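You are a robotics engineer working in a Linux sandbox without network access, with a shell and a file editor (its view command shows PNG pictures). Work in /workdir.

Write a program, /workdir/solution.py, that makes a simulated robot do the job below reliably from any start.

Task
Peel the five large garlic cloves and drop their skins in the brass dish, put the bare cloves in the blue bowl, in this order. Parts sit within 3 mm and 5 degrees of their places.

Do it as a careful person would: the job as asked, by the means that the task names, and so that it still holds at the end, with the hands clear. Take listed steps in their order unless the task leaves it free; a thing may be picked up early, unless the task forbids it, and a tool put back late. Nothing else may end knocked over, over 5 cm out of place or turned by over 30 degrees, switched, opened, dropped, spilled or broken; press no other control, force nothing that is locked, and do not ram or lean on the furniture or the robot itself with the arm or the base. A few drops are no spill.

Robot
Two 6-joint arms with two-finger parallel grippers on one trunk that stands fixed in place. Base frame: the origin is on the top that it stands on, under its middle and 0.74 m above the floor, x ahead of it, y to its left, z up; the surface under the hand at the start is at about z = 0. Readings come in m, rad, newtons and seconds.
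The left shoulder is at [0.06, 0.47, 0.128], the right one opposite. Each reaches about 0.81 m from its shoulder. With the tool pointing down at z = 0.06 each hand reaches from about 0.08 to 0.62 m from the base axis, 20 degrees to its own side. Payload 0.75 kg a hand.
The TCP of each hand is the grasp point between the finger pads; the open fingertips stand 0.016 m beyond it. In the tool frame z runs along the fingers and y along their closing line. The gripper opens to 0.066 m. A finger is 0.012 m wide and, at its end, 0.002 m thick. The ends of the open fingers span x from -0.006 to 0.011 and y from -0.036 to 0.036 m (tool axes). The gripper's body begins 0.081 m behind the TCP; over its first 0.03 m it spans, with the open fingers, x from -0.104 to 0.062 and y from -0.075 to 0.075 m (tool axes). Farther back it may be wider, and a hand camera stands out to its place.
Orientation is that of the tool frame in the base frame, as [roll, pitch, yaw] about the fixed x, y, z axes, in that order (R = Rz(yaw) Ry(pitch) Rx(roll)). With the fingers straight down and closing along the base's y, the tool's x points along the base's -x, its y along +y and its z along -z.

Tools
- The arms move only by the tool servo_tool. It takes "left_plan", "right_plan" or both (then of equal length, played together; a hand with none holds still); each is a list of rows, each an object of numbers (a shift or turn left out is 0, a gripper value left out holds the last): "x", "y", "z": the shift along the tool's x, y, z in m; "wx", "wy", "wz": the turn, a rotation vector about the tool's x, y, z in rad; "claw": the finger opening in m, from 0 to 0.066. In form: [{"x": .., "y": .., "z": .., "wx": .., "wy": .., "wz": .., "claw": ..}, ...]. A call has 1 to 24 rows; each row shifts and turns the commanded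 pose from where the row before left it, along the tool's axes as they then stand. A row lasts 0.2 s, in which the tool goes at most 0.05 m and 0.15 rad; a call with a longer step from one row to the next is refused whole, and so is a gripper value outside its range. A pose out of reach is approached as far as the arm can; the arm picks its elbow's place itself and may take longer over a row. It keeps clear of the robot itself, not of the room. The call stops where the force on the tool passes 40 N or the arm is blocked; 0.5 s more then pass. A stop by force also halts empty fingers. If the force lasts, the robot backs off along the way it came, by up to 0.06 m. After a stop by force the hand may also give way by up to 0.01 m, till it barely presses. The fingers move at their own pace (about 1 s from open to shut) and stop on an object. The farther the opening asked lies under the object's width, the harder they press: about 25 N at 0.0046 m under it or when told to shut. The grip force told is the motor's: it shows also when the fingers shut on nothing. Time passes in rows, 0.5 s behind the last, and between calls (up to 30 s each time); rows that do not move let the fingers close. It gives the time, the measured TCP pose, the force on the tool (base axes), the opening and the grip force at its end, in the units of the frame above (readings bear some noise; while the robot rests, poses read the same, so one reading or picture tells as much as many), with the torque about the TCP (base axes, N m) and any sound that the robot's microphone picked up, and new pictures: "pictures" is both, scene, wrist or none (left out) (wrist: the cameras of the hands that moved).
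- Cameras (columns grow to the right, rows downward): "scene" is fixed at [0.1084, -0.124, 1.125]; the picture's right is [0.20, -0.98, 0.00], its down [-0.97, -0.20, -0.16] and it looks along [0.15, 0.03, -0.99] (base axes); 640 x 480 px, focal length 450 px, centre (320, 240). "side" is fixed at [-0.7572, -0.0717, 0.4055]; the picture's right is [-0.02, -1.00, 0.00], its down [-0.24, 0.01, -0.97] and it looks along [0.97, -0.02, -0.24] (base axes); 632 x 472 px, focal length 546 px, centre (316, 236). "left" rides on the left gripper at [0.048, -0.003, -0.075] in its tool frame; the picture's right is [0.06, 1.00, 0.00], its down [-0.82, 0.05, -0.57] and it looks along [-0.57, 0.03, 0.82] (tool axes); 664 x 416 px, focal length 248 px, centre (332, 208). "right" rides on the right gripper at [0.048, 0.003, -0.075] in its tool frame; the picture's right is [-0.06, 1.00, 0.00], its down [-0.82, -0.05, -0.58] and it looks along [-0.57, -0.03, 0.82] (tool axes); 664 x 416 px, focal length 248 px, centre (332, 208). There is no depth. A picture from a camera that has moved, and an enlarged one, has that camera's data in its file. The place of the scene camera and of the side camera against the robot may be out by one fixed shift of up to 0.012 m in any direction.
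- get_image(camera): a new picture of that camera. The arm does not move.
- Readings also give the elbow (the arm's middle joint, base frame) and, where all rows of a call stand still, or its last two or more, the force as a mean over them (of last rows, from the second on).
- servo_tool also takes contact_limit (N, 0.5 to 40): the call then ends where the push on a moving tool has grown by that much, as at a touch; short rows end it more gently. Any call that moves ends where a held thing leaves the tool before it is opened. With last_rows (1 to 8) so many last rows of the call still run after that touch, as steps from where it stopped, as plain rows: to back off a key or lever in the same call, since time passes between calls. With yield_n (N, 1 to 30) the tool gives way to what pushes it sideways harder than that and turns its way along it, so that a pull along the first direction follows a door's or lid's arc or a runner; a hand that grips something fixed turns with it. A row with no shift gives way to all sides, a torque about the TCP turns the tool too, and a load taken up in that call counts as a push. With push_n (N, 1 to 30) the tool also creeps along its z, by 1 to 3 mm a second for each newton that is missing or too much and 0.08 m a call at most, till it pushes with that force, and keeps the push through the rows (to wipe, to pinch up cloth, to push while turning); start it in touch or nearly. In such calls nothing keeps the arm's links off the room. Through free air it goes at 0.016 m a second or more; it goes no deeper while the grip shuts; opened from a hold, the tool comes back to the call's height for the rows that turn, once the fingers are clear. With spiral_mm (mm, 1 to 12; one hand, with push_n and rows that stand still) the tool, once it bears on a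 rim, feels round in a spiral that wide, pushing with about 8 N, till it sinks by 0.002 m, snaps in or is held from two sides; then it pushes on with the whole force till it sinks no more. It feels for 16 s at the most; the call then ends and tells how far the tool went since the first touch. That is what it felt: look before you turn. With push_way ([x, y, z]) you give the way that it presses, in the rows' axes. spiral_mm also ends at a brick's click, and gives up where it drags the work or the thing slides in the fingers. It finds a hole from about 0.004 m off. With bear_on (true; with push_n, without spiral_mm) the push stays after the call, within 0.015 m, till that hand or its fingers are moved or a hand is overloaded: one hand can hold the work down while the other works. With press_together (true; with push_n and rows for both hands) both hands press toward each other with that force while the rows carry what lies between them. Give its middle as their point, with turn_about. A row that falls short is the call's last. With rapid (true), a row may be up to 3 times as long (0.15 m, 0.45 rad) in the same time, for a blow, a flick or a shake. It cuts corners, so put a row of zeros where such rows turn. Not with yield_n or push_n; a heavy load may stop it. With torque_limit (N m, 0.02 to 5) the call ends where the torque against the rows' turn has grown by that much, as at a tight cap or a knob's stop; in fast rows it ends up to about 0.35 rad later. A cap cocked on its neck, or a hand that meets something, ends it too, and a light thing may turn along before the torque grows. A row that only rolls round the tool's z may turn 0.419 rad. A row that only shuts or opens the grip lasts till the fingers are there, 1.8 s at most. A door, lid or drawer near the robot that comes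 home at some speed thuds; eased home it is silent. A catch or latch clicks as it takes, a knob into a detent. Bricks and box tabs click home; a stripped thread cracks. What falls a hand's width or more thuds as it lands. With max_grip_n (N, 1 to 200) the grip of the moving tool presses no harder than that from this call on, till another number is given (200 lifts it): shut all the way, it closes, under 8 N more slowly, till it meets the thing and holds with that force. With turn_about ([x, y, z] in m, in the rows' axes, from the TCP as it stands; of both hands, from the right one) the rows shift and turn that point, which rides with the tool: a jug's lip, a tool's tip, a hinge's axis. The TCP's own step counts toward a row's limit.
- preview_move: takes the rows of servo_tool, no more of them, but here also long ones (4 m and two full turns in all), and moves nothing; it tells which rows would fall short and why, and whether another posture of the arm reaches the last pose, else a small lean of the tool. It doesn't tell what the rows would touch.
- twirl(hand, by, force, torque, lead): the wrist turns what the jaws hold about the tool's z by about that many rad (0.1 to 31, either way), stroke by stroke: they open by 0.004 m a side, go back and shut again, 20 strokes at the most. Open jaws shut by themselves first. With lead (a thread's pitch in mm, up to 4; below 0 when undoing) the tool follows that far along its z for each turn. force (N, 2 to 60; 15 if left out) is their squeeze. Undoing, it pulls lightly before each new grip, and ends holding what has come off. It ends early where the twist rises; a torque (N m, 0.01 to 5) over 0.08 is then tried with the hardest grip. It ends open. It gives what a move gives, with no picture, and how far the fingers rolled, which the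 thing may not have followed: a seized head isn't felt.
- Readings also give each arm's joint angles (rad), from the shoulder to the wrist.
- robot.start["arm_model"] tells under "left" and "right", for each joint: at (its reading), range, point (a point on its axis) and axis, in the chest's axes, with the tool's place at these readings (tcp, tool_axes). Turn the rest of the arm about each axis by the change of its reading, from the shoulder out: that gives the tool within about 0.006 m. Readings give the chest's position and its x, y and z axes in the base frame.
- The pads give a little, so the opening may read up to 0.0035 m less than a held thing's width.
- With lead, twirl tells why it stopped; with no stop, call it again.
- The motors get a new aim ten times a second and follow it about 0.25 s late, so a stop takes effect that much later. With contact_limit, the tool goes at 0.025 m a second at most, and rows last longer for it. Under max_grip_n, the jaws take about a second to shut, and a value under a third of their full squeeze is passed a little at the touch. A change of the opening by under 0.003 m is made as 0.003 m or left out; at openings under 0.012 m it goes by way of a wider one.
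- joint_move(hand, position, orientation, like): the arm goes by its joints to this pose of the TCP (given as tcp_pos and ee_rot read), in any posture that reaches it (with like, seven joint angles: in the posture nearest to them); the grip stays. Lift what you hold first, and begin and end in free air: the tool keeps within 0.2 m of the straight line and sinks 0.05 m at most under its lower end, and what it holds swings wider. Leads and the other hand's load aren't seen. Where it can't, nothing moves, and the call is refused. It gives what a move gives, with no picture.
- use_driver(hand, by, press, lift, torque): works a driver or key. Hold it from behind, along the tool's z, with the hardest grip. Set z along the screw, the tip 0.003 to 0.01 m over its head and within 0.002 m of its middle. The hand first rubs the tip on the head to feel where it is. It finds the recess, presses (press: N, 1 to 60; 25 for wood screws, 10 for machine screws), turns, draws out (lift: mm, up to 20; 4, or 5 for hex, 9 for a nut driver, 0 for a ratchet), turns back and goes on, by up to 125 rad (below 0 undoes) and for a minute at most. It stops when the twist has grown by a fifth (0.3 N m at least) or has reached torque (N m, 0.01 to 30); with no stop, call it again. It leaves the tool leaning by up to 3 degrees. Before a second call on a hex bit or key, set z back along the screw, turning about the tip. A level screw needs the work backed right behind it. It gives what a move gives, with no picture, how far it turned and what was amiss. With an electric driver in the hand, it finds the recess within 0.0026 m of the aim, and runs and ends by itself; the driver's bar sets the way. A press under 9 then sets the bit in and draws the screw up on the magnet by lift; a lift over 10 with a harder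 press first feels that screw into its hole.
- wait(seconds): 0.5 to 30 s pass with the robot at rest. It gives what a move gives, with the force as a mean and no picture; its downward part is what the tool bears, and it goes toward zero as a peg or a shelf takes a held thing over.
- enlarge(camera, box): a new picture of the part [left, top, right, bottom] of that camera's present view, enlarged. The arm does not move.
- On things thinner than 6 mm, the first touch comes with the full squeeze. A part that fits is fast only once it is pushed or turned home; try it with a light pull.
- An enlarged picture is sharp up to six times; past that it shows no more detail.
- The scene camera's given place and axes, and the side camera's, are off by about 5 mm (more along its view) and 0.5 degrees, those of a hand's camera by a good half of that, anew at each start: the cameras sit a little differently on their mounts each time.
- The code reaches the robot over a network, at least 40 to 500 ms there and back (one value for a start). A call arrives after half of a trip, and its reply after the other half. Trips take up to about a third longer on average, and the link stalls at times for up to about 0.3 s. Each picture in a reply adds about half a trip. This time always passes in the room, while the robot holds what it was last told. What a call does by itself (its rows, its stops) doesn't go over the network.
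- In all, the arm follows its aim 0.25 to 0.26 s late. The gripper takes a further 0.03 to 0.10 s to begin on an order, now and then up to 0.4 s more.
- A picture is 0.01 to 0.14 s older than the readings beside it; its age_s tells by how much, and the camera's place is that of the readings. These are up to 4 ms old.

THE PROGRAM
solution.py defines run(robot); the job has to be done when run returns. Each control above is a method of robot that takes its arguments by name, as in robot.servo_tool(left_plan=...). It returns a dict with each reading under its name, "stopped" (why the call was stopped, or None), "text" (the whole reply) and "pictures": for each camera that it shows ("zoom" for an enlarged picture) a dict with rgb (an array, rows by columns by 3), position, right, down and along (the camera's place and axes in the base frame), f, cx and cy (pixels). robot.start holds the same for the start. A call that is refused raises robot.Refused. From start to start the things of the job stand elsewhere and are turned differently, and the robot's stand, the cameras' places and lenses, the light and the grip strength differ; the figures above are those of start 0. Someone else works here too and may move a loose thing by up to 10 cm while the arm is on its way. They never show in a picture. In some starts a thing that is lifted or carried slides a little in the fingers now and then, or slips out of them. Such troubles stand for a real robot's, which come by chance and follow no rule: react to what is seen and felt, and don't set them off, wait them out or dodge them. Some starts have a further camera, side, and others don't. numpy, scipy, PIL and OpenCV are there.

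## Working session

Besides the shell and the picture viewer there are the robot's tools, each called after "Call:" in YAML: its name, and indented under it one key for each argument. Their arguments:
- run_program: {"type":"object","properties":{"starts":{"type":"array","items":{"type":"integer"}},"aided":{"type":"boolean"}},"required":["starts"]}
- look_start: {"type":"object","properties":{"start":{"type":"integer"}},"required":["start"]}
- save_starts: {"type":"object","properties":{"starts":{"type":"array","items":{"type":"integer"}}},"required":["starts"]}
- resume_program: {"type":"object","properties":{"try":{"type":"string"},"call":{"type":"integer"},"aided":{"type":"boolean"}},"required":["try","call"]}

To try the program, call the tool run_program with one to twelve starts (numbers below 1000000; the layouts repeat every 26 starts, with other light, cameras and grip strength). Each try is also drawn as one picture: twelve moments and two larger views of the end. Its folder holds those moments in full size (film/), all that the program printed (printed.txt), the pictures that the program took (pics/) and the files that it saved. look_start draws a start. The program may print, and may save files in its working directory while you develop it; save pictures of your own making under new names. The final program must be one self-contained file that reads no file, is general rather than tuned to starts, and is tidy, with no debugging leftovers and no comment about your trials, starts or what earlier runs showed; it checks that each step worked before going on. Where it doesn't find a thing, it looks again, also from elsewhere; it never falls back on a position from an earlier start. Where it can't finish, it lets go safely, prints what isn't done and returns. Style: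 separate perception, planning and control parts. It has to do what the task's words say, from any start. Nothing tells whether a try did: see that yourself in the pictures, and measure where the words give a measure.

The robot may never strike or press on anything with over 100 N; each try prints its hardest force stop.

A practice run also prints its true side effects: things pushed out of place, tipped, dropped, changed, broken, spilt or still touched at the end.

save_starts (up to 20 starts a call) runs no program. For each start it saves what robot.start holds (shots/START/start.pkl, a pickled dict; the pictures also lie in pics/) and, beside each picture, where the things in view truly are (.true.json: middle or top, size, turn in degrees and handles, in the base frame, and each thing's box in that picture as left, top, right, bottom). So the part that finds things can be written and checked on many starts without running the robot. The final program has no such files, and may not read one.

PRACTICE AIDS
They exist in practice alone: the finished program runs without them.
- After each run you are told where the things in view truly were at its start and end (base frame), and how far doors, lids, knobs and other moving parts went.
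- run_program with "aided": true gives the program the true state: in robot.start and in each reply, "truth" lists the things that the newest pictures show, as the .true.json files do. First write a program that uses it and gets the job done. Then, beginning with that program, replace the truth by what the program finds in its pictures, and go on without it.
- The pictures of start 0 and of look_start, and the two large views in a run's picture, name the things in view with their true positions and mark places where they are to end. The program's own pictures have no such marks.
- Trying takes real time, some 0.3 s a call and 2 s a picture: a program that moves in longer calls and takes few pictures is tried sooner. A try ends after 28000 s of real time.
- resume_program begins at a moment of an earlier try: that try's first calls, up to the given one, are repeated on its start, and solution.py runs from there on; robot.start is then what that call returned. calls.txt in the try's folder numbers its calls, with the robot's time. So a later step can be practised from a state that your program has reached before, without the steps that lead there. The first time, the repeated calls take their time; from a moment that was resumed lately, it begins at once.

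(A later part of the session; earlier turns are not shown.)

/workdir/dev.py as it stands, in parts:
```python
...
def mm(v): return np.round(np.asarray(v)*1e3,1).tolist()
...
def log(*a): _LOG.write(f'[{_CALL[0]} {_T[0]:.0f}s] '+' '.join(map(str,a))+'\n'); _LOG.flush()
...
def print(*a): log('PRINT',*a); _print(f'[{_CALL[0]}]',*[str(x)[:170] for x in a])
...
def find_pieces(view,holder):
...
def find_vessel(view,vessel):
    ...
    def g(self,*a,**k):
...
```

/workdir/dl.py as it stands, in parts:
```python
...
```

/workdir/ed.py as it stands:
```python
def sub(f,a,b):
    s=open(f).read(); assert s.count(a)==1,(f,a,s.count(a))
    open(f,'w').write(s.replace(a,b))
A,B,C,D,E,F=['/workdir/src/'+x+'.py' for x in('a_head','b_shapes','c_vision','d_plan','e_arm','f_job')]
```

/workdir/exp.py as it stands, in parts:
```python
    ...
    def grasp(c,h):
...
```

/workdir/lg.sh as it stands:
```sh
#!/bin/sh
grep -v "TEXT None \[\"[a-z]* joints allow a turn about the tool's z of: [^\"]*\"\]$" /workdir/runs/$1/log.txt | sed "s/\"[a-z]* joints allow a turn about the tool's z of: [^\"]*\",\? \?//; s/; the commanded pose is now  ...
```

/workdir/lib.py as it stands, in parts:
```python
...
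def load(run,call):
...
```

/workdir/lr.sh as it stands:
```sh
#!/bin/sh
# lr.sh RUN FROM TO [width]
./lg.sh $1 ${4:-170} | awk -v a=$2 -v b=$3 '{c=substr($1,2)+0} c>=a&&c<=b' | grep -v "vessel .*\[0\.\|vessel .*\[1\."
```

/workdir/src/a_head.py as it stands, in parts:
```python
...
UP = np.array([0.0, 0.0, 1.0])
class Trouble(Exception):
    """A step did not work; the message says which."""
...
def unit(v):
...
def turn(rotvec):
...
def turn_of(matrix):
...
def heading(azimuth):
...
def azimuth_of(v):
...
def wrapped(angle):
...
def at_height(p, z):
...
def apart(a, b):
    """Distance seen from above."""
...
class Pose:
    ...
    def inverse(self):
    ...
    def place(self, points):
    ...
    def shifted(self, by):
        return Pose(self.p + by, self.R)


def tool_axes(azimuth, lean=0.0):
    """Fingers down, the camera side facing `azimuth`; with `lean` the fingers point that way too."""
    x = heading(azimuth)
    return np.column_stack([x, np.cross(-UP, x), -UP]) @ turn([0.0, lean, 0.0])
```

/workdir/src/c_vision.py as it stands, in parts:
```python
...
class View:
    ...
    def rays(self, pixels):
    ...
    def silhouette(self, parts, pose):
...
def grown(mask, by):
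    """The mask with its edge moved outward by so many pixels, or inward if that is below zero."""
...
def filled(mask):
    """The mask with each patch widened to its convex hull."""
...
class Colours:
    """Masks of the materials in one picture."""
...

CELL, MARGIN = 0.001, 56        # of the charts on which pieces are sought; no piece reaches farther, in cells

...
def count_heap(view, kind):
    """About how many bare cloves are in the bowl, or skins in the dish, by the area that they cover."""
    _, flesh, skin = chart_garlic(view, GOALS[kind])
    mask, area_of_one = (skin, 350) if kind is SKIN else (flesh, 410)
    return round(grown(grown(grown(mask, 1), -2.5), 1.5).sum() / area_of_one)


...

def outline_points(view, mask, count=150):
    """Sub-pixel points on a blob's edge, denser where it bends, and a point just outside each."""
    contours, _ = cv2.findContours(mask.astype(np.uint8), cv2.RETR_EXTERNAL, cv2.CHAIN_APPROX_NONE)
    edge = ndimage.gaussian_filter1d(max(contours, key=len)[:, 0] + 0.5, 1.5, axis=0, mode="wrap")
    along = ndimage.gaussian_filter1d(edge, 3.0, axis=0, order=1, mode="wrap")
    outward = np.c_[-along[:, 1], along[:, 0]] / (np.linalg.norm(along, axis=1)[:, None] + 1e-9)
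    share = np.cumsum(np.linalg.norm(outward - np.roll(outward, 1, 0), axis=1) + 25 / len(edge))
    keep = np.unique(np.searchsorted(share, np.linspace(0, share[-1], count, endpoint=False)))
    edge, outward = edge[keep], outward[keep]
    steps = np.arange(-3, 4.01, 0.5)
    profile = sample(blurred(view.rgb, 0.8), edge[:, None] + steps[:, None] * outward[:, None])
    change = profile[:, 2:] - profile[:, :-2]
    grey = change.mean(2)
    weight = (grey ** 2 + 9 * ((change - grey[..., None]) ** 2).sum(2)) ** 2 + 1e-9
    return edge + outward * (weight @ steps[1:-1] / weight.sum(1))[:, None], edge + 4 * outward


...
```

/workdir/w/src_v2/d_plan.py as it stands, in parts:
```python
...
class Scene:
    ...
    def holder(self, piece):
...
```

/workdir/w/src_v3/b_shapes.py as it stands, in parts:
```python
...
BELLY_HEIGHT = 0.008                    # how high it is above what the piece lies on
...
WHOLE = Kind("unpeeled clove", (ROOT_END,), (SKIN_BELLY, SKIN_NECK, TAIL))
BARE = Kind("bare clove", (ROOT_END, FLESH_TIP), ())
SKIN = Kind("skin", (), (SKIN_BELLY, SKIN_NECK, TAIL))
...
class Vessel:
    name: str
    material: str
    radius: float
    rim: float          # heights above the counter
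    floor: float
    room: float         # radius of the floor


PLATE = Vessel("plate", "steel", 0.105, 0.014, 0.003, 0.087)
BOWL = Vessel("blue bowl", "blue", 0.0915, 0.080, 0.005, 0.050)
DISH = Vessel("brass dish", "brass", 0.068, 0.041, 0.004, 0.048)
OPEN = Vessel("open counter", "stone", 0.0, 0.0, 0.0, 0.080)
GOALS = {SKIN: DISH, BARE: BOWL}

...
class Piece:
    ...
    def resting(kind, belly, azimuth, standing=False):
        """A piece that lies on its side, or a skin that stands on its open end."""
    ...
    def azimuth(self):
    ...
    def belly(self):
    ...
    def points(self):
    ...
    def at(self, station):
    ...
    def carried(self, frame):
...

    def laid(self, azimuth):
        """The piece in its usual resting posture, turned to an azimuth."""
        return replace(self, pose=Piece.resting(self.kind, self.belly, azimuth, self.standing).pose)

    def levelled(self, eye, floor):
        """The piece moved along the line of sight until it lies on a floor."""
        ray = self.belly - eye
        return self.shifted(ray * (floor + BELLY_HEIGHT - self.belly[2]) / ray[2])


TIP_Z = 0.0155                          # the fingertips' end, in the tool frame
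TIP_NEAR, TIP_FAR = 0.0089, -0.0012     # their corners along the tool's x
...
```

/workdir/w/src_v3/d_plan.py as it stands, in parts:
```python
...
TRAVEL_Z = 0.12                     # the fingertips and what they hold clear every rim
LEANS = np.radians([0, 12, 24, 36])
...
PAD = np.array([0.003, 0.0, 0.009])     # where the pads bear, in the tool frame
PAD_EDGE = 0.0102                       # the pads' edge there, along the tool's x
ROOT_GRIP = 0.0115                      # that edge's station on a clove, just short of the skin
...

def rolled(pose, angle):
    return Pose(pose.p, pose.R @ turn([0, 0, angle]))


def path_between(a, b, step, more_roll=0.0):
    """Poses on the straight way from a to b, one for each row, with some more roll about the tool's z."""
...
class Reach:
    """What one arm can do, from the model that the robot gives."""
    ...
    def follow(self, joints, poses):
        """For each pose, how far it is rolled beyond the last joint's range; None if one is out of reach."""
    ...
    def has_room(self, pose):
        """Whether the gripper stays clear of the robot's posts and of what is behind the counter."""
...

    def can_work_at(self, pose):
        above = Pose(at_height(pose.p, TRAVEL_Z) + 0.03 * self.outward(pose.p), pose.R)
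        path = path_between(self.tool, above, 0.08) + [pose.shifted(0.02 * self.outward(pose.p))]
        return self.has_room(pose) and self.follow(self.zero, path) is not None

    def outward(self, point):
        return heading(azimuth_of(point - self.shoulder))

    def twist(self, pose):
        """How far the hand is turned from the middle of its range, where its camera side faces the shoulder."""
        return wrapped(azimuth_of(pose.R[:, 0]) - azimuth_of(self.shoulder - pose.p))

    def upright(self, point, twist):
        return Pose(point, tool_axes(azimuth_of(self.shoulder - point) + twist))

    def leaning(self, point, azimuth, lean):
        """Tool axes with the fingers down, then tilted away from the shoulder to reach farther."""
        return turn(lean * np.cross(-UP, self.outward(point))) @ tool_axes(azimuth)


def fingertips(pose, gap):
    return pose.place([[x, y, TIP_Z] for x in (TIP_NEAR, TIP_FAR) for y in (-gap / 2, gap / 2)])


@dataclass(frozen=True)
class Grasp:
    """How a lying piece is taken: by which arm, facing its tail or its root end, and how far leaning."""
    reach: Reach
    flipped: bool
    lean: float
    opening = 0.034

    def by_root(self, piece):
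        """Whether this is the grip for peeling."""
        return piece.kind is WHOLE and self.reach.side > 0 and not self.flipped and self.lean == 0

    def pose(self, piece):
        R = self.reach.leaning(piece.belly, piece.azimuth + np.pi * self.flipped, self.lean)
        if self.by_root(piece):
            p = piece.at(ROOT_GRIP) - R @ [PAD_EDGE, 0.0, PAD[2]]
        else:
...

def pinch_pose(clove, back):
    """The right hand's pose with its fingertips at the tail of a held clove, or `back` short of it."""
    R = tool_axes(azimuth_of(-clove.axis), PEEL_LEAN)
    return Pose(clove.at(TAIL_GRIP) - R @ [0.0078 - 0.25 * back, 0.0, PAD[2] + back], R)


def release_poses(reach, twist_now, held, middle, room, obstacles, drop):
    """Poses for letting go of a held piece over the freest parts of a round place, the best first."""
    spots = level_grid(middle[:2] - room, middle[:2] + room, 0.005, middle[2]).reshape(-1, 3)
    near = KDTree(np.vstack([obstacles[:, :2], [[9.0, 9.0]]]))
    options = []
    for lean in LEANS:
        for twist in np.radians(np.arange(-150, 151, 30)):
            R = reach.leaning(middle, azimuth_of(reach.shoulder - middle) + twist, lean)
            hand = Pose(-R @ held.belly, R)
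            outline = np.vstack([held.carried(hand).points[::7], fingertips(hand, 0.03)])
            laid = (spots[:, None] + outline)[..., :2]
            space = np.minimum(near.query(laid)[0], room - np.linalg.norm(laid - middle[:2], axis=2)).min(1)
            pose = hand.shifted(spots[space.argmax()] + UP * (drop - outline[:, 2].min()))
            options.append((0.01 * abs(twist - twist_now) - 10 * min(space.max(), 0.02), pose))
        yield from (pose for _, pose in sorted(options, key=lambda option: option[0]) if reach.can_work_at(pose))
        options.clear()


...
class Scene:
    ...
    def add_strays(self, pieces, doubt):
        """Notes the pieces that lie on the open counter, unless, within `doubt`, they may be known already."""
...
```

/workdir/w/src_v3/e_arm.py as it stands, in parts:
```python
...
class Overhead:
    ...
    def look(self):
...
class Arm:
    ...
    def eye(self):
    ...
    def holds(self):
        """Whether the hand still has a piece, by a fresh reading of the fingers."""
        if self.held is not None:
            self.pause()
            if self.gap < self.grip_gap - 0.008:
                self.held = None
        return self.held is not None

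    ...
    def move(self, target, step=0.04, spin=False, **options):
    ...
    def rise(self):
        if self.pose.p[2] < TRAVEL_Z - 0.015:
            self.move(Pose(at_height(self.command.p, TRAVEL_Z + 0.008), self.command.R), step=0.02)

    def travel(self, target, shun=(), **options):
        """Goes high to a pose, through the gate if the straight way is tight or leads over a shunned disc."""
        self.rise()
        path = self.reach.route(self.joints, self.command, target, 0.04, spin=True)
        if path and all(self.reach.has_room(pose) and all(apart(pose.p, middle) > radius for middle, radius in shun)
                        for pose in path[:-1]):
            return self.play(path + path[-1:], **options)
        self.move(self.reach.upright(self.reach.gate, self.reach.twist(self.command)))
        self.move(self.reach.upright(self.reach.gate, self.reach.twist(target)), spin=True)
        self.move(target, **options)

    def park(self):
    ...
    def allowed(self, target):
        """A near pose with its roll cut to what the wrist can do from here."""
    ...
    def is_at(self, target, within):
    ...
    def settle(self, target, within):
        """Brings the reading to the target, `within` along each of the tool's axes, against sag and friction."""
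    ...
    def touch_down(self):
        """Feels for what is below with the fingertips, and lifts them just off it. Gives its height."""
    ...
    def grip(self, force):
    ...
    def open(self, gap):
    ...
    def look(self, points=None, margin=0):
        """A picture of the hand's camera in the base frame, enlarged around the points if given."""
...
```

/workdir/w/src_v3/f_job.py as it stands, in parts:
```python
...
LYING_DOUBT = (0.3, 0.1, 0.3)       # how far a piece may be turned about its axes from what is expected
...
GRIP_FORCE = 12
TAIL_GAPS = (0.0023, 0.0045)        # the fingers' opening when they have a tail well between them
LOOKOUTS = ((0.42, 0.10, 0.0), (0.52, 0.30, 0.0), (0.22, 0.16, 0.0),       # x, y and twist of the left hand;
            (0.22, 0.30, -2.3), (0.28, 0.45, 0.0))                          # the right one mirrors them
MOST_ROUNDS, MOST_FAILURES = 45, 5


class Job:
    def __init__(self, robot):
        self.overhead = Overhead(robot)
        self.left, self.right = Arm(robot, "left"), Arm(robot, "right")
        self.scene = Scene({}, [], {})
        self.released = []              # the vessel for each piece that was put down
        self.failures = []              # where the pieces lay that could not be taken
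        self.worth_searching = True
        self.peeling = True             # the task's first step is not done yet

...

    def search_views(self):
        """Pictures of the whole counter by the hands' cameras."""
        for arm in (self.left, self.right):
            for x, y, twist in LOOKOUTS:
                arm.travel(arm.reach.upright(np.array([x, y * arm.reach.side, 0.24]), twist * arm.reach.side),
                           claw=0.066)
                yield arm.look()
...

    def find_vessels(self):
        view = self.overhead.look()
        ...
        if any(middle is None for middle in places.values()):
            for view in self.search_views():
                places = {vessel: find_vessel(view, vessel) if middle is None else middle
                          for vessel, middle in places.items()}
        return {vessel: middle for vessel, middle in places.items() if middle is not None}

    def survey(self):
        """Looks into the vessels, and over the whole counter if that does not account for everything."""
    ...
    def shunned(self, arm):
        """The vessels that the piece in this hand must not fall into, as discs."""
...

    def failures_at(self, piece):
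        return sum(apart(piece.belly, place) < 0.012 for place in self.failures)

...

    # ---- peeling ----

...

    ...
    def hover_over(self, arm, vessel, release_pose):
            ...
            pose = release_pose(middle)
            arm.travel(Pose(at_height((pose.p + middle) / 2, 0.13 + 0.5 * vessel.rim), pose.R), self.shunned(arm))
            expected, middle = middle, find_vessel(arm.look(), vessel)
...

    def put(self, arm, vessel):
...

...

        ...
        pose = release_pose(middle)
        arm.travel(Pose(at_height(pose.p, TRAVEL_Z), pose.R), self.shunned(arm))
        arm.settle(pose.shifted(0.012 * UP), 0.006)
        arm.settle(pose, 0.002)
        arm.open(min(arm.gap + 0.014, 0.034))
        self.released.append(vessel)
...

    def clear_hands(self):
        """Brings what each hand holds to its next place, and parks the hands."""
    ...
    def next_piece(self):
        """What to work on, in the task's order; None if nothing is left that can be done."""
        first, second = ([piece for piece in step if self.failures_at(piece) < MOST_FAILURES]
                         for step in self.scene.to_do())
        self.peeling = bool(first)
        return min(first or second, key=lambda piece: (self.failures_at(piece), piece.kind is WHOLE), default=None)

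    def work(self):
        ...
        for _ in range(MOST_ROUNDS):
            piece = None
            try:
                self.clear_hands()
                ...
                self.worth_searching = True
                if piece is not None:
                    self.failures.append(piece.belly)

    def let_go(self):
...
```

View /workdir/w/a.png

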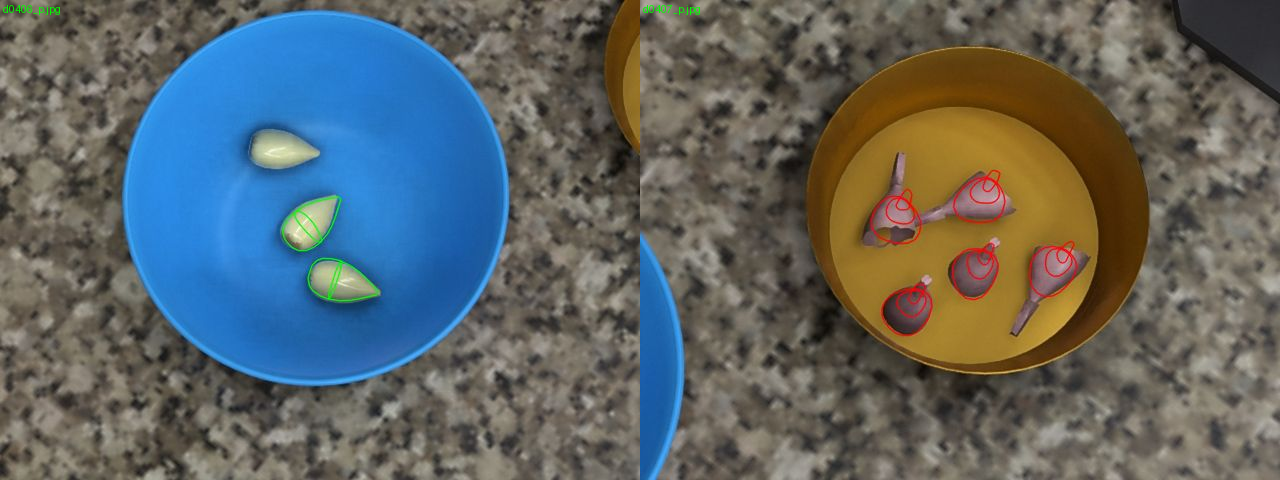

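```bash
cd /workdir && cat > /tmp/e5.py <<'EOF'
from ed import *
sub(C,'(skin, 350) if kind is SKIN else (flesh, 410)','(skin, 320) if kind is SKIN else (flesh, 380)')
sub(B,'''        ray = self.belly - eye
        return self.shifted(ray * (floor + BELLY_HEIGHT - self.belly[2]) / ray[2])''','''        ray, rise = unit(self.belly - eye), floor + BELLY_HEIGHT - self.belly[2]
        return self.shifted(at_height(ray * rise * ray[2] / (ray[2] ** 2 + 0.1), rise))''')
sub(B,'''"""The piece moved along the line of sight until it lies on a floor."""''','''"""The piece moved onto a floor, along the line of sight as far as that is steep enough to tell."""''')
sub(B,'''    room: float         # radius of the floor

''','''    room: float         # radius of the floor

    def intrusion(self, middle, points):
        """How far the points reach in through the outside of the wall; below zero they stay clear."""
        wall = np.interp(points[:, 2], (0.0, self.rim), (self.room + 0.006, self.radius))
        return np.minimum(wall - np.hypot(*(points - middle).T[:2]), 2 * (self.rim + 0.004 - points[:, 2])).max()

''')
sub(B,'"blue", 0.0915,','"blue", 0.093,')
s=open(B).read()
s+='''
def hand_points(gap):
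    """Points on the fingers' edges, on the near face of the gripper's body and on the camera's line of sight."""
    fingers = [[x, side * y, TIP_Z - d] for d in np.arange(0, 0.09, 0.006) for side in (-1, 1)
               for x in (TIP_FAR - 0.35 * d, TIP_NEAR + 0.186 * d) for y in (0.008, gap / 2 + 0.0015 + 0.5 * d)]
    body = [[x, y, -0.081] for x in np.linspace(-0.104, 0.062, 8) for y in np.linspace(-0.075, 0.075, 7)]
    return np.array(fingers + body), np.linspace([0.012, 0.0, 0.0], [0.055, 0.0, -0.075], 12)

'''
open(B,'w').write(s)

sub(A,'''def tool_axes(azimuth, lean=0.0):
    """Fingers down, the camera side facing `azimuth`; with `lean` the fingers point that way too."""
    x = heading(azimuth)
    return np.column_stack([x, np.cross(-UP, x), -UP]) @ turn([0.0, lean, 0.0])
''','''def tool_axes(azimuth, lean=0.0, way=None):
    """Fingers down and the camera side facing `azimuth`; then the fingers lean that way, or toward `way`."""
    x = heading(azimuth)
    tilt = turn(lean * np.cross(-UP, x if way is None else heading(way)))
    return tilt @ np.column_stack([x, np.cross(-UP, x), -UP])
''')
sub(A,'''        return Pose(self.p + by, self.R)
''','''        return Pose(self.p + by, self.R)

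    def backed(self, rise):
        """A tool's pose drawn back along its fingers until it is so much higher."""
        return self.shifted(self.R[:, 2] * rise / self.R[2, 2])

    def backed_to(self, z):
        return self.backed(z - self.p[2])
''')
s=open(D).read()
i=s.index('    def can_work_at(self'); j=s.index('def pinch_pose')
s=s[:i]+'''    def can_work_at(self, pose):
        poses = [near.shifted(0.025 * heading(self.outward(pose.p))) for near in (pose.backed_to(TRAVEL_Z), pose)]
        path = path_between(self.tool, poses[0], 0.08) + poses[1:]
        return self.has_room(pose) and self.has_room(poses[0]) and self.follow(self.zero, path) is not None

    def outward(self, point):
        return azimuth_of(point - self.shoulder)

    def twist(self, pose):
        """How far the hand is turned from the middle of its range, where its camera side faces the shoulder."""
        return wrapped(azimuth_of(pose.R[:, 0]) - self.outward(pose.p) - np.pi)

    def twisted(self, point, twist, lean=0.0):
        """A pose with this twist, the fingers down or leaning away from the shoulder to reach farther."""
        return Pose(point, tool_axes(self.outward(point) + np.pi + twist, lean, self.outward(point)))


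def fingertips(pose, gap):
    return pose.place([[x, y, TIP_Z] for x in (TIP_NEAR, TIP_FAR) for y in (-gap / 2, gap / 2)])


def span(piece, R):
    """The middle of what lies between pads with these axes, and its width along their closing line."""
    middle = piece.at(0.018 if piece.kind is SKIN else 0.013)
    x, y, _ = ((piece.points - middle) @ R).T
    between = y[np.abs(x) < 0.012]
    return middle + R[:, 1] * (between.min() + between.max()) / 2, np.ptp(between)


@dataclass(frozen=True)
class Grasp:
    """How a lying piece is taken. The grip by the root end, for peeling, follows the clove's direction."""
    reach: Reach
    R: np.ndarray
    opening: float
    by_root: bool = False

    def ideal(self, piece):
        if not self.by_root:
            return Pose(span(piece, self.R)[0] - self.R @ PAD, self.R)
        R = tool_axes(piece.azimuth)
        return Pose(piece.at(ROOT_GRIP) - R @ [PAD_EDGE, 0.0, PAD[2]], R)

    def lift(self, piece):
        """How far the hand has to stay above its ideal place to keep the fingertips off the floor."""
        floor = piece.belly[2] - BELLY_HEIGHT
        return max(0.0, floor + 0.001 - fingertips(self.ideal(piece), self.opening)[:, 2].min())

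    def pose(self, piece):
        return self.ideal(piece).shifted(self.lift(piece) * UP)


def grasps_for(piece, places, reaches, failed):
    """The ways to take a piece, the best first; `failed` are the tool axes that did not work before."""
    others = {vessel: middle for vessel, middle in places.items() if vessel is not piece.holder}
    nearest = min(others.values(), key=lambda middle: apart(middle, piece.belly), default=np.zeros(3))
    under_rim = [(lean, azimuth_of(nearest - piece.belly) + aside)
                 for lean in np.radians([15, 30, 38, 45]) for aside in (-0.5, 0.0, 0.5)]
    ways = [Grasp(reaches[0], tool_axes(piece.azimuth), 0.034, by_root=True)] if piece.kind is WHOLE else []
    for reach in reaches:
        for lean, way in [(lean, reach.outward(piece.belly)) for lean in LEANS] + under_rim:
            for R in (tool_axes(piece.azimuth + skew, lean, way) for skew in np.radians(np.arange(0, 360, 15))):
                ways.append(Grasp(reach, R, float(np.clip(span(piece, R)[1] + 0.015, 0.034, 0.066))))

    def cost(grasp):
        pose = grasp.pose(piece)
        hand, sight = (pose.place(points) for points in hand_points(grasp.opening))
        intrusion = max([0.0] + [vessel.intrusion(middle, np.vstack([hand, sight])) for vessel, middle in others.items()])
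        body = hand[(hand - pose.p) @ pose.R[:, 2] < -0.08]
        if intrusion > 0.02 or body[:, 2].min() < 0.02:
            return np.inf
        awkward = (np.arccos(-grasp.R[2, 2].clip(-1, 1)) + 0.8 * abs(grasp.R[:, 1] @ piece.axis)
                   + 0.02 * abs(grasp.reach.twist(pose)) + 0.3 * (grasp.reach is not reaches[piece.kind is SKIN]))
        tried = sum(np.linalg.norm(turn_of(R.T @ grasp.R)) < 0.7 for R in failed)
        return awkward + 80 * intrusion + 100 * grasp.lift(piece) + 0.6 * tried - 1.5 * grasp.by_root

    rated = sorted(((cost(grasp), grasp) for grasp in ways), key=lambda pair: pair[0])
    return (grasp for rating, grasp in rated if rating < np.inf and grasp.reach.can_work_at(grasp.pose(piece)))


def lookouts(reach, places):
    """Poses from which a hand's camera sees under the bowl's rim, and then over this arm's half of the counter."""
    for bearing in np.radians([-30, 30, 90, 150]) * reach.side if BOWL in places else ():
        pose = Pose(at_height(places[BOWL] + 0.17 * heading(bearing), 0.14), tool_axes(bearing))
        if reach.can_work_at(pose):
            yield pose
    for x, y, twist in LOOKOUTS:
        yield reach.twisted(np.array([x, y * reach.side, 0.24]), twist * reach.side)


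'''+s[j:]
s=s.replace('''            R = reach.leaning(middle, azimuth_of(reach.shoulder - middle) + twist, lean)
''','''            R = reach.twisted(middle, twist, lean).R
''')
s=s.replace('''

def rolled(pose, angle):''','''LOOKOUTS = ((0.42, 0.10, 0.0), (0.52, 0.30, 0.0), (0.22, 0.16, 0.0),       # x, y and twist of the left hand;
            (0.22, 0.30, -2.3), (0.28, 0.45, 0.0))                          # the right one mirrors them


def rolled(pose, angle):''',1)
open(D,'w').write(s)
for f in (E,F):
    s=open(f).read().replace('.upright(','.twisted('); open(f,'w').write(s)
EOF
python /tmp/e5.py; sed -n 1,25p src/d_plan.py; cat > t16.py <<'EOF'
from lib import *
import time
s=pickle.load(open('shots/19/start.pkl','rb')); L,R=Reach(s,'left'),Reach(s,'right')
def desc(g,p,places):
    if g is None: return 'NONE'
    pose=g.pose(p); h,si=(pose.place(x) for x in hand_points(g.opening)); i=max(v.intrusion(m,np.vstack([h,si])) for v,m in places.items() if v is not p.holder)
    return f"{'L' if g.reach is L else 'R'}{np.degrees(np.arccos(-g.R[2,2].clip(-1,1))):.0f}/{g.opening*1e3:.0f}/{max(i,0)*1e3:.0f}"
if __name__=='__main__':
  for places in ({PLATE:np.array([.15,.19,0]),BOWL:np.array([.24,-.05,0]),DISH:np.array([.12,-.24,0])},{PLATE:np.array([.15,.28,0]),BOWL:np.array([.24,.05,0]),DISH:np.array([.12,-.14,0])}):
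    print([ [np.round(p.p[:2],2).tolist() for p in lookouts(r,places) if p.p[2]<.2] for r in (L,R)])
    for r in (0.068,0.095,0.125):
      for d in (0,90):
        out=[];t=time.time()
        for b in range(-150,181,30):
            p=Piece.resting(BARE,at_height(places[BOWL]+r*heading(np.radians(b)),0.008),np.radians(b+d))
            out.append(desc(next(grasps_for(p,places,(L,R),[]),None),p,places))
        print(r,d,*out,round((time.time()-t)/12,1))
EOF
python t16.py
```

```text
# ======================================================================================
# Planning
# ======================================================================================

TRAVEL_Z = 0.12                     # the fingertips and what they hold clear every rim
LEANS = np.radians([0, 12, 24, 36])
PEEL_LEAN = np.radians(35)
PEEL_POSE = Pose(np.array([0.40, 0.03, TRAVEL_Z]), tool_axes(-np.pi / 2, PEEL_LEAN))
PAD = np.array([0.003, 0.0, 0.009])     # where the pads bear, in the tool frame
PAD_EDGE = 0.0102                       # the pads' edge there, along the tool's x
ROOT_GRIP = 0.0115                      # that edge's station on a clove, just short of the skin
TAIL_GRIP = 0.041
HAND_DISCS = np.array([[-0.105, 0.0, -0.11], [-0.06, 0.0, -0.11], [0.0, -0.045, -0.09], [0.0, 0.045, -0.09],
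                       [0.035, 0.0, -0.09]])       # with a radius of 0.03 they cover the gripper's body
LOOKOUTS = ((0.42, 0.10, 0.0), (0.52, 0.30, 0.0), (0.22, 0.16, 0.0),       # x, y and twist of the left hand;
            (0.22, 0.30, -2.3), (0.28, 0.45, 0.0))                          # the right one mirrors them


def rolled(pose, angle):
    return Pose(pose.p, pose.R @ turn([0, 0, angle]))


def path_between(a, b, step, more_roll=0.0):
    """Poses on the straight way from a to b, one for each row, with some more roll about the tool's z."""
    axis = np.cross(a.R[:, 2], b.R[:, 2])
[[[0.24, 0.12], [0.09, 0.03]], [[0.39, -0.14], [0.24, -0.22], [0.09, -0.14]]]
0.068 0 R38/35/11 R45/35/8 R38/35/11 R45/35/4 R45/35/4 R45/36/8 L45/36/8 L45/35/4 L45/35/4 L45/35/4 R38/35/11 L30/35/19 0.3
0.068 90 R38/51/7 R38/51/7 R38/51/7 R45/51/0 R45/51/0 R45/48/2 L45/48/11 L45/51/0 L45/51/0 L45/51/0 L45/48/2 L30/51/16 0.3
0.095 0 R30/35/0 R30/35/0 R30/35/0 R30/35/0 R30/35/0 R30/35/0 L30/35/0 L30/35/0 L30/35/0 L30/35/0 R30/35/0 L30/35/0 0.3
0.095 90 R30/48/0 R30/48/0 R30/48/0 R30/48/0 R30/48/0 R30/48/0 L30/48/0 L30/48/0 L30/48/0 L24/50/0 L30/48/0 L15/51/8 0.3
0.125 0 R15/35/0 R12/35/0 R15/35/0 R15/35/0 R15/35/0 R0/35/4 L15/35/0 L15/35/0 L15/35/0 L12/35/0 L15/35/0 L15/35/0 0.3
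0.125 90 R15/35/0 R0/50/0 R15/35/0 R15/35/0 R15/35/0 R15/35/1 L15/35/0 L15/35/0 L15/35/0 L0/50/0 L15/35/0 L15/35/0 0.3
[[[0.39, 0.14], [0.24, 0.22], [0.09, 0.14]], [[0.24, -0.12], [0.09, -0.03]]]
0.068 0 L38/35/11 R45/35/8 R38/35/11 R45/35/4 R45/36/8 L45/36/8 L45/35/4 L45/35/4 L45/35/4 L45/35/4 L45/35/4 L45/36/8 0.2
0.068 90 L30/51/16 R38/51/7 R38/51/7 R45/51/0 R45/48/2 L45/48/11 L45/51/0 L45/51/0 L45/51/0 L45/51/0 L45/51/0 L45/48/2 0.2
0.095 0 L30/35/0 R30/35/0 R30/35/0 R30/35/0 R30/35/0 L30/35/0 L30/35/0 L30/35/0 L30/35/0 L30/35/0 L30/35/0 L30/35/0 0.3
0.095 90 L30/51/0 R24/50/1 R30/48/0 R30/48/0 R30/48/0 L30/48/0 L30/48/0 L30/48/0 L30/48/0 L30/48/0 L30/48/0 L45/48/0 0.3
0.125 0 L15/35/0 L0/35/4 R15/35/0 R15/35/0 R15/35/0 L0/35/4 L15/35/0 L15/35/0 L15/35/0 L12/35/0 L15/35/0 L0/35/4 0.3
0.125 90 L15/35/0 L0/50/0 R15/35/0 R15/35/0 R15/35/0 L15/35/1 L15/35/0 L15/35/0 L15/35/0 L0/50/0 L15/35/1 L15/35/1 0.3
```

```bash
cd /workdir && cat > /tmp/e6.py <<'EOF'
from ed import *
sub(D,'''    for bearing in np.radians([-30, 30, 90, 150]) * reach.side if BOWL in places else ():
        pose = Pose(at_height(places[BOWL] + 0.17 * heading(bearing), 0.14), tool_axes(bearing))
        if reach.can_work_at(pose):
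            yield pose
''','''    for bearing in np.radians([30, 90, 150]) * reach.side if BOWL in places else ():
        point = at_height(places[BOWL] + 0.17 * heading(bearing), 0.14)
        poses = (Pose(point, tool_axes(bearing, lean, reach.outward(point))) for lean in LEANS)
        yield from islice(filter(reach.can_work_at, poses), 1)
''')
sub(E,'''            self.move(Pose(at_height(self.command.p, TRAVEL_Z + 0.008), self.command.R), step=0.02)''','''            self.move(self.command.backed_to(TRAVEL_Z + 0.008), step=0.02)''')
s=open(F).read()
i=s.index('LOOKOUTS = '); j=s.index('MOST_ROUNDS')
s=s[:i]+s[j:]
i=s.index('    def search_views'); j=s.index('    def find_vessels')
s=s[:i]+'''    def search_views(self, places):
        """Pictures of the whole counter by the hands' cameras."""
        for arm in (self.right, self.left):
            for pose in lookouts(arm.reach, places):
                with suppress(Trouble):
                    arm.travel(pose, claw=0.066)
                yield arm.look()
            arm.park()

'''+s[j:]
s=s.replace('for view in self.search_views():\n                places','for view in self.search_views({}):\n                places')
s=s.replace('''            for view in self.search_views():
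                near = [piece for piece in find_pieces(view, OPEN) if apart(piece.belly, view.pose.p) < 0.3]
                scene.add_strays(near, doubt=0.04)
''','''            for view in self.search_views(scene.places):
                near = [piece for piece in find_pieces(view, OPEN) if apart(piece.belly, view.pose.p) < 0.3]
                bowl = find_vessel(view, BOWL) if near else None        # as a landmark that both cameras see
                offset = 0.0 if bowl is None else scene.places.get(BOWL, bowl) - bowl
                scene.add_strays([piece.shifted(offset) for piece in near], doubt=0.04)
''')
i=s.index('    def failures_at'); j=s.index('    # ---- peeling')
s=s[:i]+'''    def tried(self, piece):
        """The tool axes of the earlier tries at a piece that lay here."""
        return [R for place, R in self.tries if apart(piece.belly, place) < 0.012]

    def approach(self, arm, piece, grasp):
        """Hovers over a piece, and follows it if it lies elsewhere. Gives it as the hand's camera sees it."""
        for _ in range(4):
            hover = grasp.pose(piece).backed_to(TRAVEL_Z)
            arm.travel(hover.shifted(at_height(0.025 * hover.R[:, 0], 0.0)), claw=grasp.opening)
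            alike = [seen for seen in find_pieces(arm.look(piece.points, 130), piece.holder)
                     if seen.kind is piece.kind and apart(seen.belly, piece.belly) < 0.05]
            if not alike:
                raise Trouble(f"the {piece.kind.name} is not where it was seen")
            piece = min(alike, key=lambda seen: apart(seen.belly, piece.belly) - 0.01 * seen.axis @ piece.axis)
            pose = grasp.pose(piece)
            if abs(turn_of(arm.allowed(pose).R.T @ pose.R)[2]) < 0.16 and (pose.R[:, 0] @ hover.R[:, 0]) > 0.9:
                return piece
            if not arm.reach.can_work_at(pose):
                break
        raise Trouble(f"the hand can't line up with the {piece.kind.name}")

    def straddle(self, arm, piece, grasp):
        """Lowers the open fingers around a piece, by sight and, where that is less sure, by touch."""
        floor = None

        def see():
            seen = arm.see(piece.laid(), 0.005, LYING_DOUBT)
            if seen is None:
                raise Trouble(f"the {piece.kind.name} was lost from sight")
            if span(seen, grasp.pose(seen).R)[1] > grasp.opening - 0.004:
                raise Trouble(f"the {piece.kind.name} lies too much across the fingers")
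            return seen if floor is None else seen.levelled(arm.eye, floor)

        piece = see()
        tolerance = np.array([0.001, 0.002, 0.0015] if grasp.by_root else [0.003, 0.003, 0.004])
        for height, within in ((0.03, 0.004), (0.005, 0.0025)):
            arm.settle(grasp.pose(piece).backed(height), within)
            piece = see()
        if not grasp.by_root:
            arm.settle(grasp.pose(piece).shifted(0.004 * UP), (0.003, 0.0025, 0.006))
            floor = arm.touch_down()
            piece = see()
        for _ in range(3):
            if not arm.is_at(grasp.pose(piece), tolerance):
                arm.settle(grasp.pose(piece), 0.7 * tolerance)
                piece = see()
        if not arm.is_at(grasp.pose(piece), tolerance + 0.0025):
            raise Trouble(f"the fingers can't get around the {piece.kind.name}")
        return piece

    def pick(self, piece):
        """Takes a lying piece. Tells whether it is held by its root end, ready for peeling."""
        grasp = next(grasps_for(piece, self.scene.places, (self.left.reach, self.right.reach), self.tried(piece)), None)
        self.tries.append((piece.belly, grasp.R if grasp else np.eye(3)))
        if grasp is None:
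            raise Trouble(f"the {piece.kind.name} is out of reach")
        arm = self.left if grasp.reach is self.left.reach else self.right
        seen = self.straddle(arm, self.approach(arm, piece, grasp), grasp)
        arm.grip(GRIP_FORCE)
        if not 0.006 < arm.gap < grasp.opening - 0.008:
            arm.open(grasp.opening)
            raise Trouble(f"the fingers missed the {piece.kind.name}")
        arm.held = seen.carried(arm.pose.inverse())
        arm.sag = seen.belly[2] - BELLY_HEIGHT - piece.holder.floor
        self.scene.pieces = [other for other in self.scene.pieces if other is not piece]
        arm.rise()
        self.tries.pop()
        return grasp.by_root

'''+s[j:]
s=s.replace("        self.failures = []              # where the pieces lay that could not be taken\n","        self.tries = []                 # place and tool axes of each try at a piece that came to nothing\n")
s=s.replace('self.failures_at(piece) < MOST_FAILURES','len(self.tried(piece)) < MOST_TRIES').replace('(self.failures_at(piece), piece.kind','(len(self.tried(piece)), piece.kind').replace('MOST_FAILURES = 45, 5','MOST_TRIES = 45, 6')
s=s.replace('''                if piece is not None:
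                    self.failures.append(piece.belly)
''','').replace('''            piece = None
            try:''','''            try:''')
s=s.replace('''        arm.travel(Pose(at_height(pose.p, TRAVEL_Z), pose.R), self.shunned(arm))
        arm.settle(pose.shifted(0.012 * UP), 0.006)''','''        arm.travel(pose.backed_to(TRAVEL_Z), self.shunned(arm))
        arm.settle(pose.backed(0.012), 0.006)''')
s=s.replace('min(arm.gap + 0.014, 0.034)','min(arm.gap + 0.014, 0.066)').replace('0.13 + 0.5 * vessel.rim','0.13 + 0.75 * vessel.rim')
open(F,'w').write(s)
sub(B,'''    def laid(self, azimuth):
        """The piece in its usual resting posture, turned to an azimuth."""
        return replace(self, pose=Piece.resting(self.kind, self.belly, azimuth, self.standing).pose)''','''    def laid(self):
        """The piece in its usual resting posture."""
        return replace(self, pose=Piece.resting(self.kind, self.belly, self.azimuth, self.standing).pose)''')
sub(E,'self.gap < self.grip_gap - 0.008','self.gap < min(self.grip_gap - 0.005, 0.002)')
EOF
python /tmp/e6.py; cat >> dev.py <<'EOF'
_ap=Job.approach
def _a(self,arm,piece,g):
    pose=g.pose(piece); h,si=(pose.place(x) for x in hand_points(g.opening))
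    log('grasp',arm.hand,'root' if g.by_root else '','lean',round(np.degrees(np.arccos(-g.R[2,2].clip(-1,1)))),'az',round(np.degrees(azimuth_of(g.R[:,0]))),'open',mm(g.opening),'intr',[mm(v.intrusion(m,np.vstack([h,si]))) for v,m in self.scene.places.items()]); return _ap(self,arm,piece,g)
Job.approach=_a
EOF
cat > body1.py <<'EOF'
def body(job,robot):
    global MOST_ROUNDS
    job.released=[DISH]
    for k in range(3):
        try:
            job.clear_hands(); job.survey()
            p=job.next_piece()
            if p.kind is not SKIN: return
            job.pick(p)
        except Trouble as t:
            print(t); job.worth_searching=True
    job.clear_hands()
EOF
python mkexp.py 012_start19 body1.py; python t16.py | grep "\[\["
```

```text
[[[0.39, 0.03], [0.24, 0.12], [0.09, 0.03]], [[0.39, -0.14], [0.24, -0.22], [0.09, -0.14]]]
[[[0.39, 0.14], [0.24, 0.22], [0.09, 0.14]], [[0.39, -0.03], [0.24, -0.12], [0.09, -0.03]]]
```

Call:
resume_program:
  try: "012_start19"
  call: 180
  aided: true

```text
start 19: the program ran to its end; ended at 306 s after 40 calls; force stops 0; side effects: none; picture: runs/017_start19/film.png
truly, at the start (base frame, m): large clove skin middle [0.005, 0.259, 0.01], turned -112.0 degrees; large clove skin middle [0.053, 0.195, 0.01], turned -27.0 degrees; large clove skin middle [0.121, 0.222, 0.01], turned 26.0 degrees; large clove skin middle [0.122, 0.3, 0.01], turned 113.0 degrees; large clove skin middle [0.049, 0.322, 0.01], turned -179.0 degrees; large garlic clove middle [0.02, 0.254, 0.012], turned -112.0 degrees; large garlic clove middle [0.059, 0.21, 0.012], turned -27.0 degrees; large garlic clove middle [0.113, 0.236, 0.012], turned 26.0 degrees; large garlic clove middle [0.109, 0.293, 0.012],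 turned 113.0 degrees; large garlic clove middle [0.051, 0.306, 0.012], turned -179.0 degrees; steel plate middle [0.07, 0.26, 0.007], turned -94.0 degrees; peeling bowl middle [0.24, 0.05, 0.04], turned -90.0 degrees
truly, at the end (base frame, m): large clove skin middle [0.005, 0.259, 0.01], turned -112.0 degrees; large clove skin middle [0.199, -0.014, 0.005], turned -43.0 degrees; large clove skin middle [0.121, 0.222, 0.01], turned 26.0 degrees; large clove skin middle [0.104, -0.127, 0.023], turned 51.0 degrees; large clove skin middle [0.049, 0.322, 0.01], turned -179.0 degrees; large garlic clove middle [0.02, 0.254, 0.012], turned -112.0 degrees; large garlic clove middle [0.075, 0.208, 0.012], turned -9.0 degrees; large garlic clove middle [0.113, 0.236, 0.012], turned 26.0 degrees; large garlic clove middle [0.109, 0.29, 0.011], turned -17.0 degrees; large garlic clove middle [0.051, 0.306, 0.012], turned -179.0 degrees; steel plate middle [0.07, 0.26, 0.007], turned -94.0 degrees
[20] the skin is not where it was seen
```

```bash
cd /workdir && ./lr.sh 017_start19 0 60 170 | grep -v "open  \[\]"; python mont.py 2 1 $(ls runs/017_start19/d001[6-9]_p.jpg runs/017_start19/d002[0]_p.jpg  runs/017_start19/d003[4-9]_p.jpg | tail -4)
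```

```text
[0 0s] >> survey
[1 0s] vessel plate [72.0, 254.0] [74 93] [4 7]
[1 0s] vessel blue bowl [238.0, 46.0] [100  96] [0 2]
[1 0s] vessel brass dish [116.0, -142.0] [100  83] [0 0]
[2 0s] pieces plate [('u', [47, 305], 90, 0.85), ('u', [17, 253], 158, 0.84), ('u', [111, 232], -68, 0.85), ('b', [106, 287], -105, 0.9), ('b', [72, 205], -112, 0.87)]
[3 0s] pieces blue  []
[4 0s] pieces brass [('s', [100, -129], 'up', 0.76)]
[7 0s] pieces open  [('u', [45, 307], 90, 0.75), ('u', [14, 254], 158, 0.76), ('u', [109, 234], -68, 0.77), ('b', [104, 289], -105, 0.85), ('b', [69, 206], -112, 0.8)]
[8 0s] pieces open  [('u', [46, 306], 90, 0.77), ('u', [14, 254], 158, 0.75), ('u', [109, 234], -68, 0.77), ('b', [104, 289], -105, 0.87), ('b', [69, 206], -120, 0.81)]
[11 0s] pieces open  [('u', [108, 234], -60, 0.82), ('b', [105, 289], -105, 0.88), ('b', [70, 206], -112, 0.84)]
[12 0s] >> search_views 
[15 269s] pieces open  [('b', [-20, 501], -128, 0.85), ('s', [-24, 435], 150, 0.68)]
[17 272s] pieces open  [('u', [-33, 502], 142, 0.69), ('b', [45, 398], -135, 0.99), ('u', [99, 470], -112, 0.69), ('s', [175, 17], 45, 0.9)]
[17 272s] vessel blue bowl None [100  34] [ 0 48]
[18 276s] >> pick skin[175.0, 17.0, 8.0]
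[18 276s] grasp right  lean 38 az -137 open 35.2 intr [-120.2, 10.2, 10.9]
[20 280s] pieces open  [('b', [88, 419], -60, 0.94), ('u', [50, 375], 68, 0.94), ('u', [142, 282], -75, 0.91), ('b', [96, 272], -128, 0.93), ('b', [144, 348], 83, 0.71), 
[20 280s] PRINT the skin is not where it was seen
[21 285s] >> survey
[22 285s] vessel plate [72.0, 254.0] [74 93] [4 7]
[22 285s] vessel blue bowl [238.0, 46.0] [100  96] [0 2]
[22 285s] vessel brass dish [116.0, -142.0] [100  83] [0 0]
[23 285s] pieces plate [('u', [47, 305], 90, 0.85), ('u', [17, 253], 158, 0.83), ('u', [109, 233], -60, 0.84), ('b', [106, 288], -105, 0.92), ('b', [71, 205], -112, 0.89)
[24 285s] pieces blue  []
[25 285s] pieces brass [('s', [100, -129], 'up', 0.76)]
[28 285s] pieces open  [('u', [46, 306], 90, 0.75), ('u', [14, 254], 158, 0.75), ('u', [109, 234], -68, 0.77), ('b', [104, 289], -105, 0.86), ('b', [69, 206], -112, 0.8)]
[29 285s] pieces open  [('u', [46, 306], 90, 0.77), ('u', [14, 254], 158, 0.74), ('u', [108, 235], -68, 0.79), ('b', [104, 289], -105, 0.86), ('b', [71, 206], -112, 0.81)
[32 285s] pieces open  [('u', [108, 234], -60, 0.81), ('b', [105, 289], -105, 0.88), ('b', [70, 206], -112, 0.84)]
[33 285s] >> search_views 
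[36 298s] pieces open  [('b', [-23, 506], -135, 0.9), ('s', [-24, 433], 150, 0.69)]
[38 302s] pieces open  [('u', [-33, 502], 142, 0.66), ('b', [45, 399], -135, 0.99), ('u', [99, 467], -112, 0.65), ('s', [176, 17], 45, 0.89)]
[38 302s] vessel blue bowl None [100  36] [ 0 50]
```

View /workdir/w/a.png

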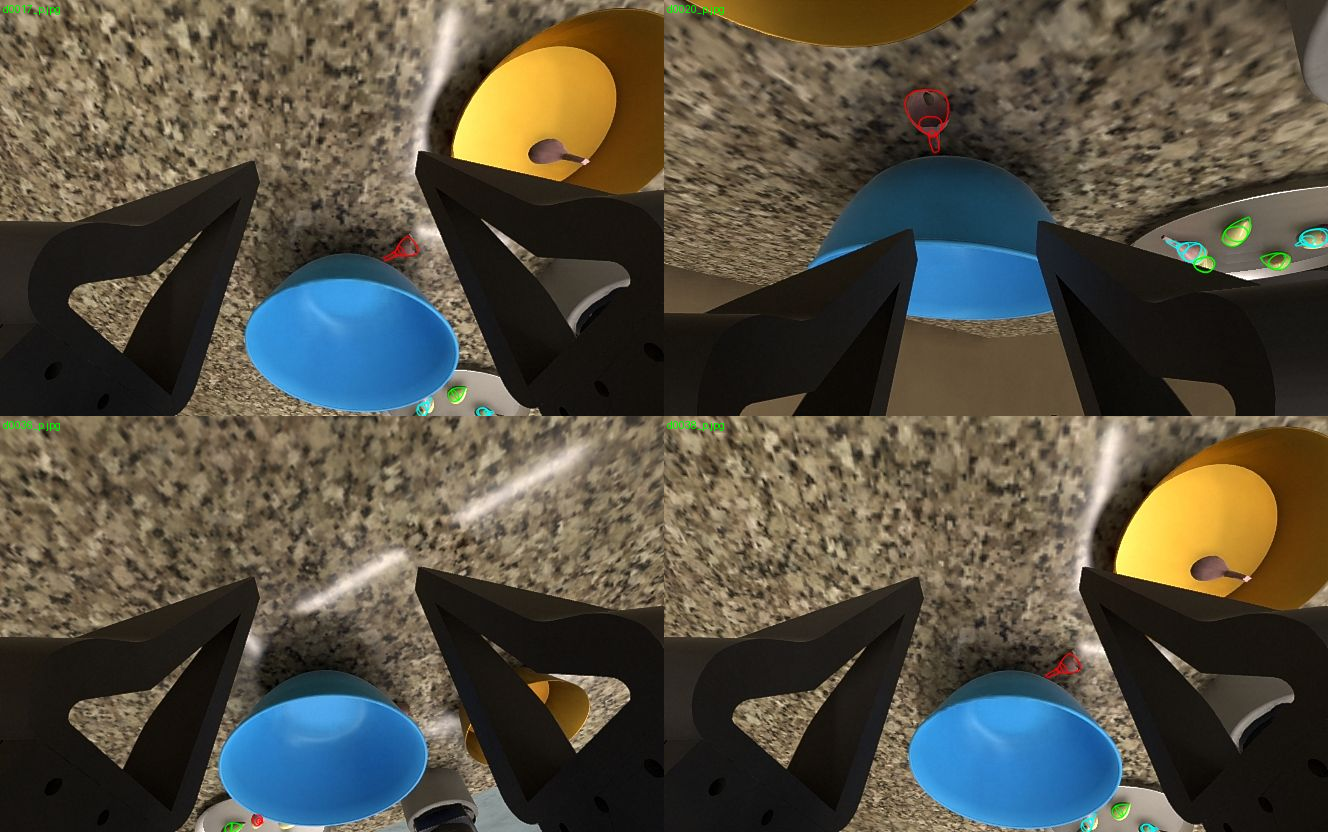

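```bash
cd /workdir && cat > /tmp/e7.py <<'EOF'
from ed import *
sub(B,'''    def intrusion(self, middle, points):
        """How far the points reach in through the outside of the wall; below zero they stay clear."""
        wall = np.interp(points[:, 2], (0.0, self.rim), (self.room + 0.006, self.radius))
        return np.minimum(wall - np.hypot(*(points - middle).T[:2]), 2 * (self.rim + 0.004 - points[:, 2])).max()
''','''    def radius_at(self, z):
        return np.interp(z, (0.0, self.rim), (self.room + 0.006, self.radius))

    def intrusion(self, middle, points):
        """How far the points reach in through the outside of the wall; below zero they stay clear."""
        z = points[:, 2]
        return np.minimum(self.radius_at(z) - np.hypot(*(points - middle).T[:2]), 2 * (self.rim + 0.004 - z)).max()
''')
sub(C,'''CELL, MARGIN = 0.001''','''def aligned(view, middle):
    """The view turned so that it shows the bowl where that is known to stand; unchanged if it shows too little."""
    colours, turned = Colours(view), view
    blue = filled(grown(grown(colours.blue, -3), 3))
    clear = blue | ~grown(grown(colours.dark, -4), 4)
    bowl = np.array([BOWL.radius_at(z) * heading(a) + z * UP for z in (0.0, BOWL.rim) for a in np.arange(0, 6.3, 0.2)])
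    for _ in range(8):
        shape = turned.silhouette([bowl], Pose(at_height(middle, 0.0), np.eye(3))) & clear
        if min(shape.sum(), blue.sum()) < 3000:
            return view
        found, wanted = (unit(turned.rays(np.argwhere(mask).mean(0)[::-1])) for mask in (blue, shape))
        turned = replace(view, pose=Pose(view.pose.p, turn(np.cross(found, wanted)) @ turned.pose.R))
    return turned if np.sum(shape & blue) > 0.7 * np.sum(shape | blue) else view


CELL, MARGIN = 0.001''')
sub(F,'''                near = [piece for piece in find_pieces(view, OPEN) if apart(piece.belly, view.pose.p) < 0.3]
                bowl = find_vessel(view, BOWL) if near else None        # as a landmark that both cameras see
                offset = 0.0 if bowl is None else scene.places.get(BOWL, bowl) - bowl
                scene.add_strays([piece.shifted(offset) for piece in near], doubt=0.04)
''','''                found = find_pieces(aligned(view, scene.places[BOWL]) if BOWL in scene.places else view, OPEN)
                scene.add_strays([piece for piece in found if apart(piece.belly, view.pose.p) < 0.3], doubt=0.04)
''')
sub(F,'''            alike = [seen for seen in find_pieces(arm.look(piece.points, 130), piece.holder)
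                     if seen.kind is piece.kind and apart(seen.belly, piece.belly) < 0.05]
            if not alike:
                raise Trouble(f"the {piece.kind.name} is not where it was seen")
            piece = min(alike, key=lambda seen: apart(seen.belly, piece.belly) - 0.01 * seen.axis @ piece.axis)
''','''            piece = recognise(arm.look(piece.points, 130), piece)
''')
sub(C,'''def outline_points(''','''def recognise(view, known):
    """A lying piece in the direction in which a hand's camera sees it, at the distance that it is known to have."""
    eye, distance = view.pose.p, np.linalg.norm(known.belly - view.pose.p)
    alike = [seen.shifted(eye + distance * unit(seen.belly - eye) - seen.belly)
             for seen in find_pieces(view, known.holder) if seen.kind is known.kind]
    near = [seen for seen in alike if np.linalg.norm(seen.belly - known.belly) < 0.055]
    if not near:
        raise Trouble(f"the {known.kind.name} is not where it was seen")
    return min(near, key=lambda seen: np.linalg.norm(seen.belly - known.belly) - 0.01 * seen.axis @ known.axis)


def outline_points(''')
EOF
python /tmp/e7.py; cat > v.py <<'EOF'
from lib import *
for run,cs,mid in(('017_start19',(15,17),[.238,.046,0]),('016_start21',range(416,436),None)):
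    if mid is None:
        import re; mid=np.r_[eval(re.search(r'blue bowl (\[[^\]]*\])',open(f'runs/{run}/log.txt').read())[1]),0]*1e-3
    for c in cs:
        try: v,k=load(run,c)
        except IndexError: continue
        a=aligned(v,np.array(mid)); print(run,c,np.degrees(turn_of(v.pose.R.T@a.pose.R)).round(1),[(p.kind.name[0],mm(p.belly[:2])) for p in find_pieces(a,OPEN) if apart(p.belly,v.pose.p)<.3])
EOF
python v.py; python mkexp.py 012_start19 body1.py
```

```text
017_start19 15 [ 6.3  3.8 -1.8] []
017_start19 17 [ 5.5  0.9 -0.9] [('s', [174.0, -19.0])]
016_start21 417 [-0.7 -2.1 -1.8] []
016_start21 419 [0. 0. 0.] []
016_start21 421 [-2.2 -2.1 -0.3] []
016_start21 423 [-0.6  1.8  1.4] [('b', [53.0, 167.0]), ('b', [65.0, 223.0])]
016_start21 425 [0. 0. 0.] []
016_start21 428 [-0.3  1.4  1.2] []
016_start21 430 [0. 0. 0.] []
016_start21 432 [-0.7  2.2  0.3] []
016_start21 434 [-0.6 -1.2 -1.2] [('b', [165.0, -259.0])]
```

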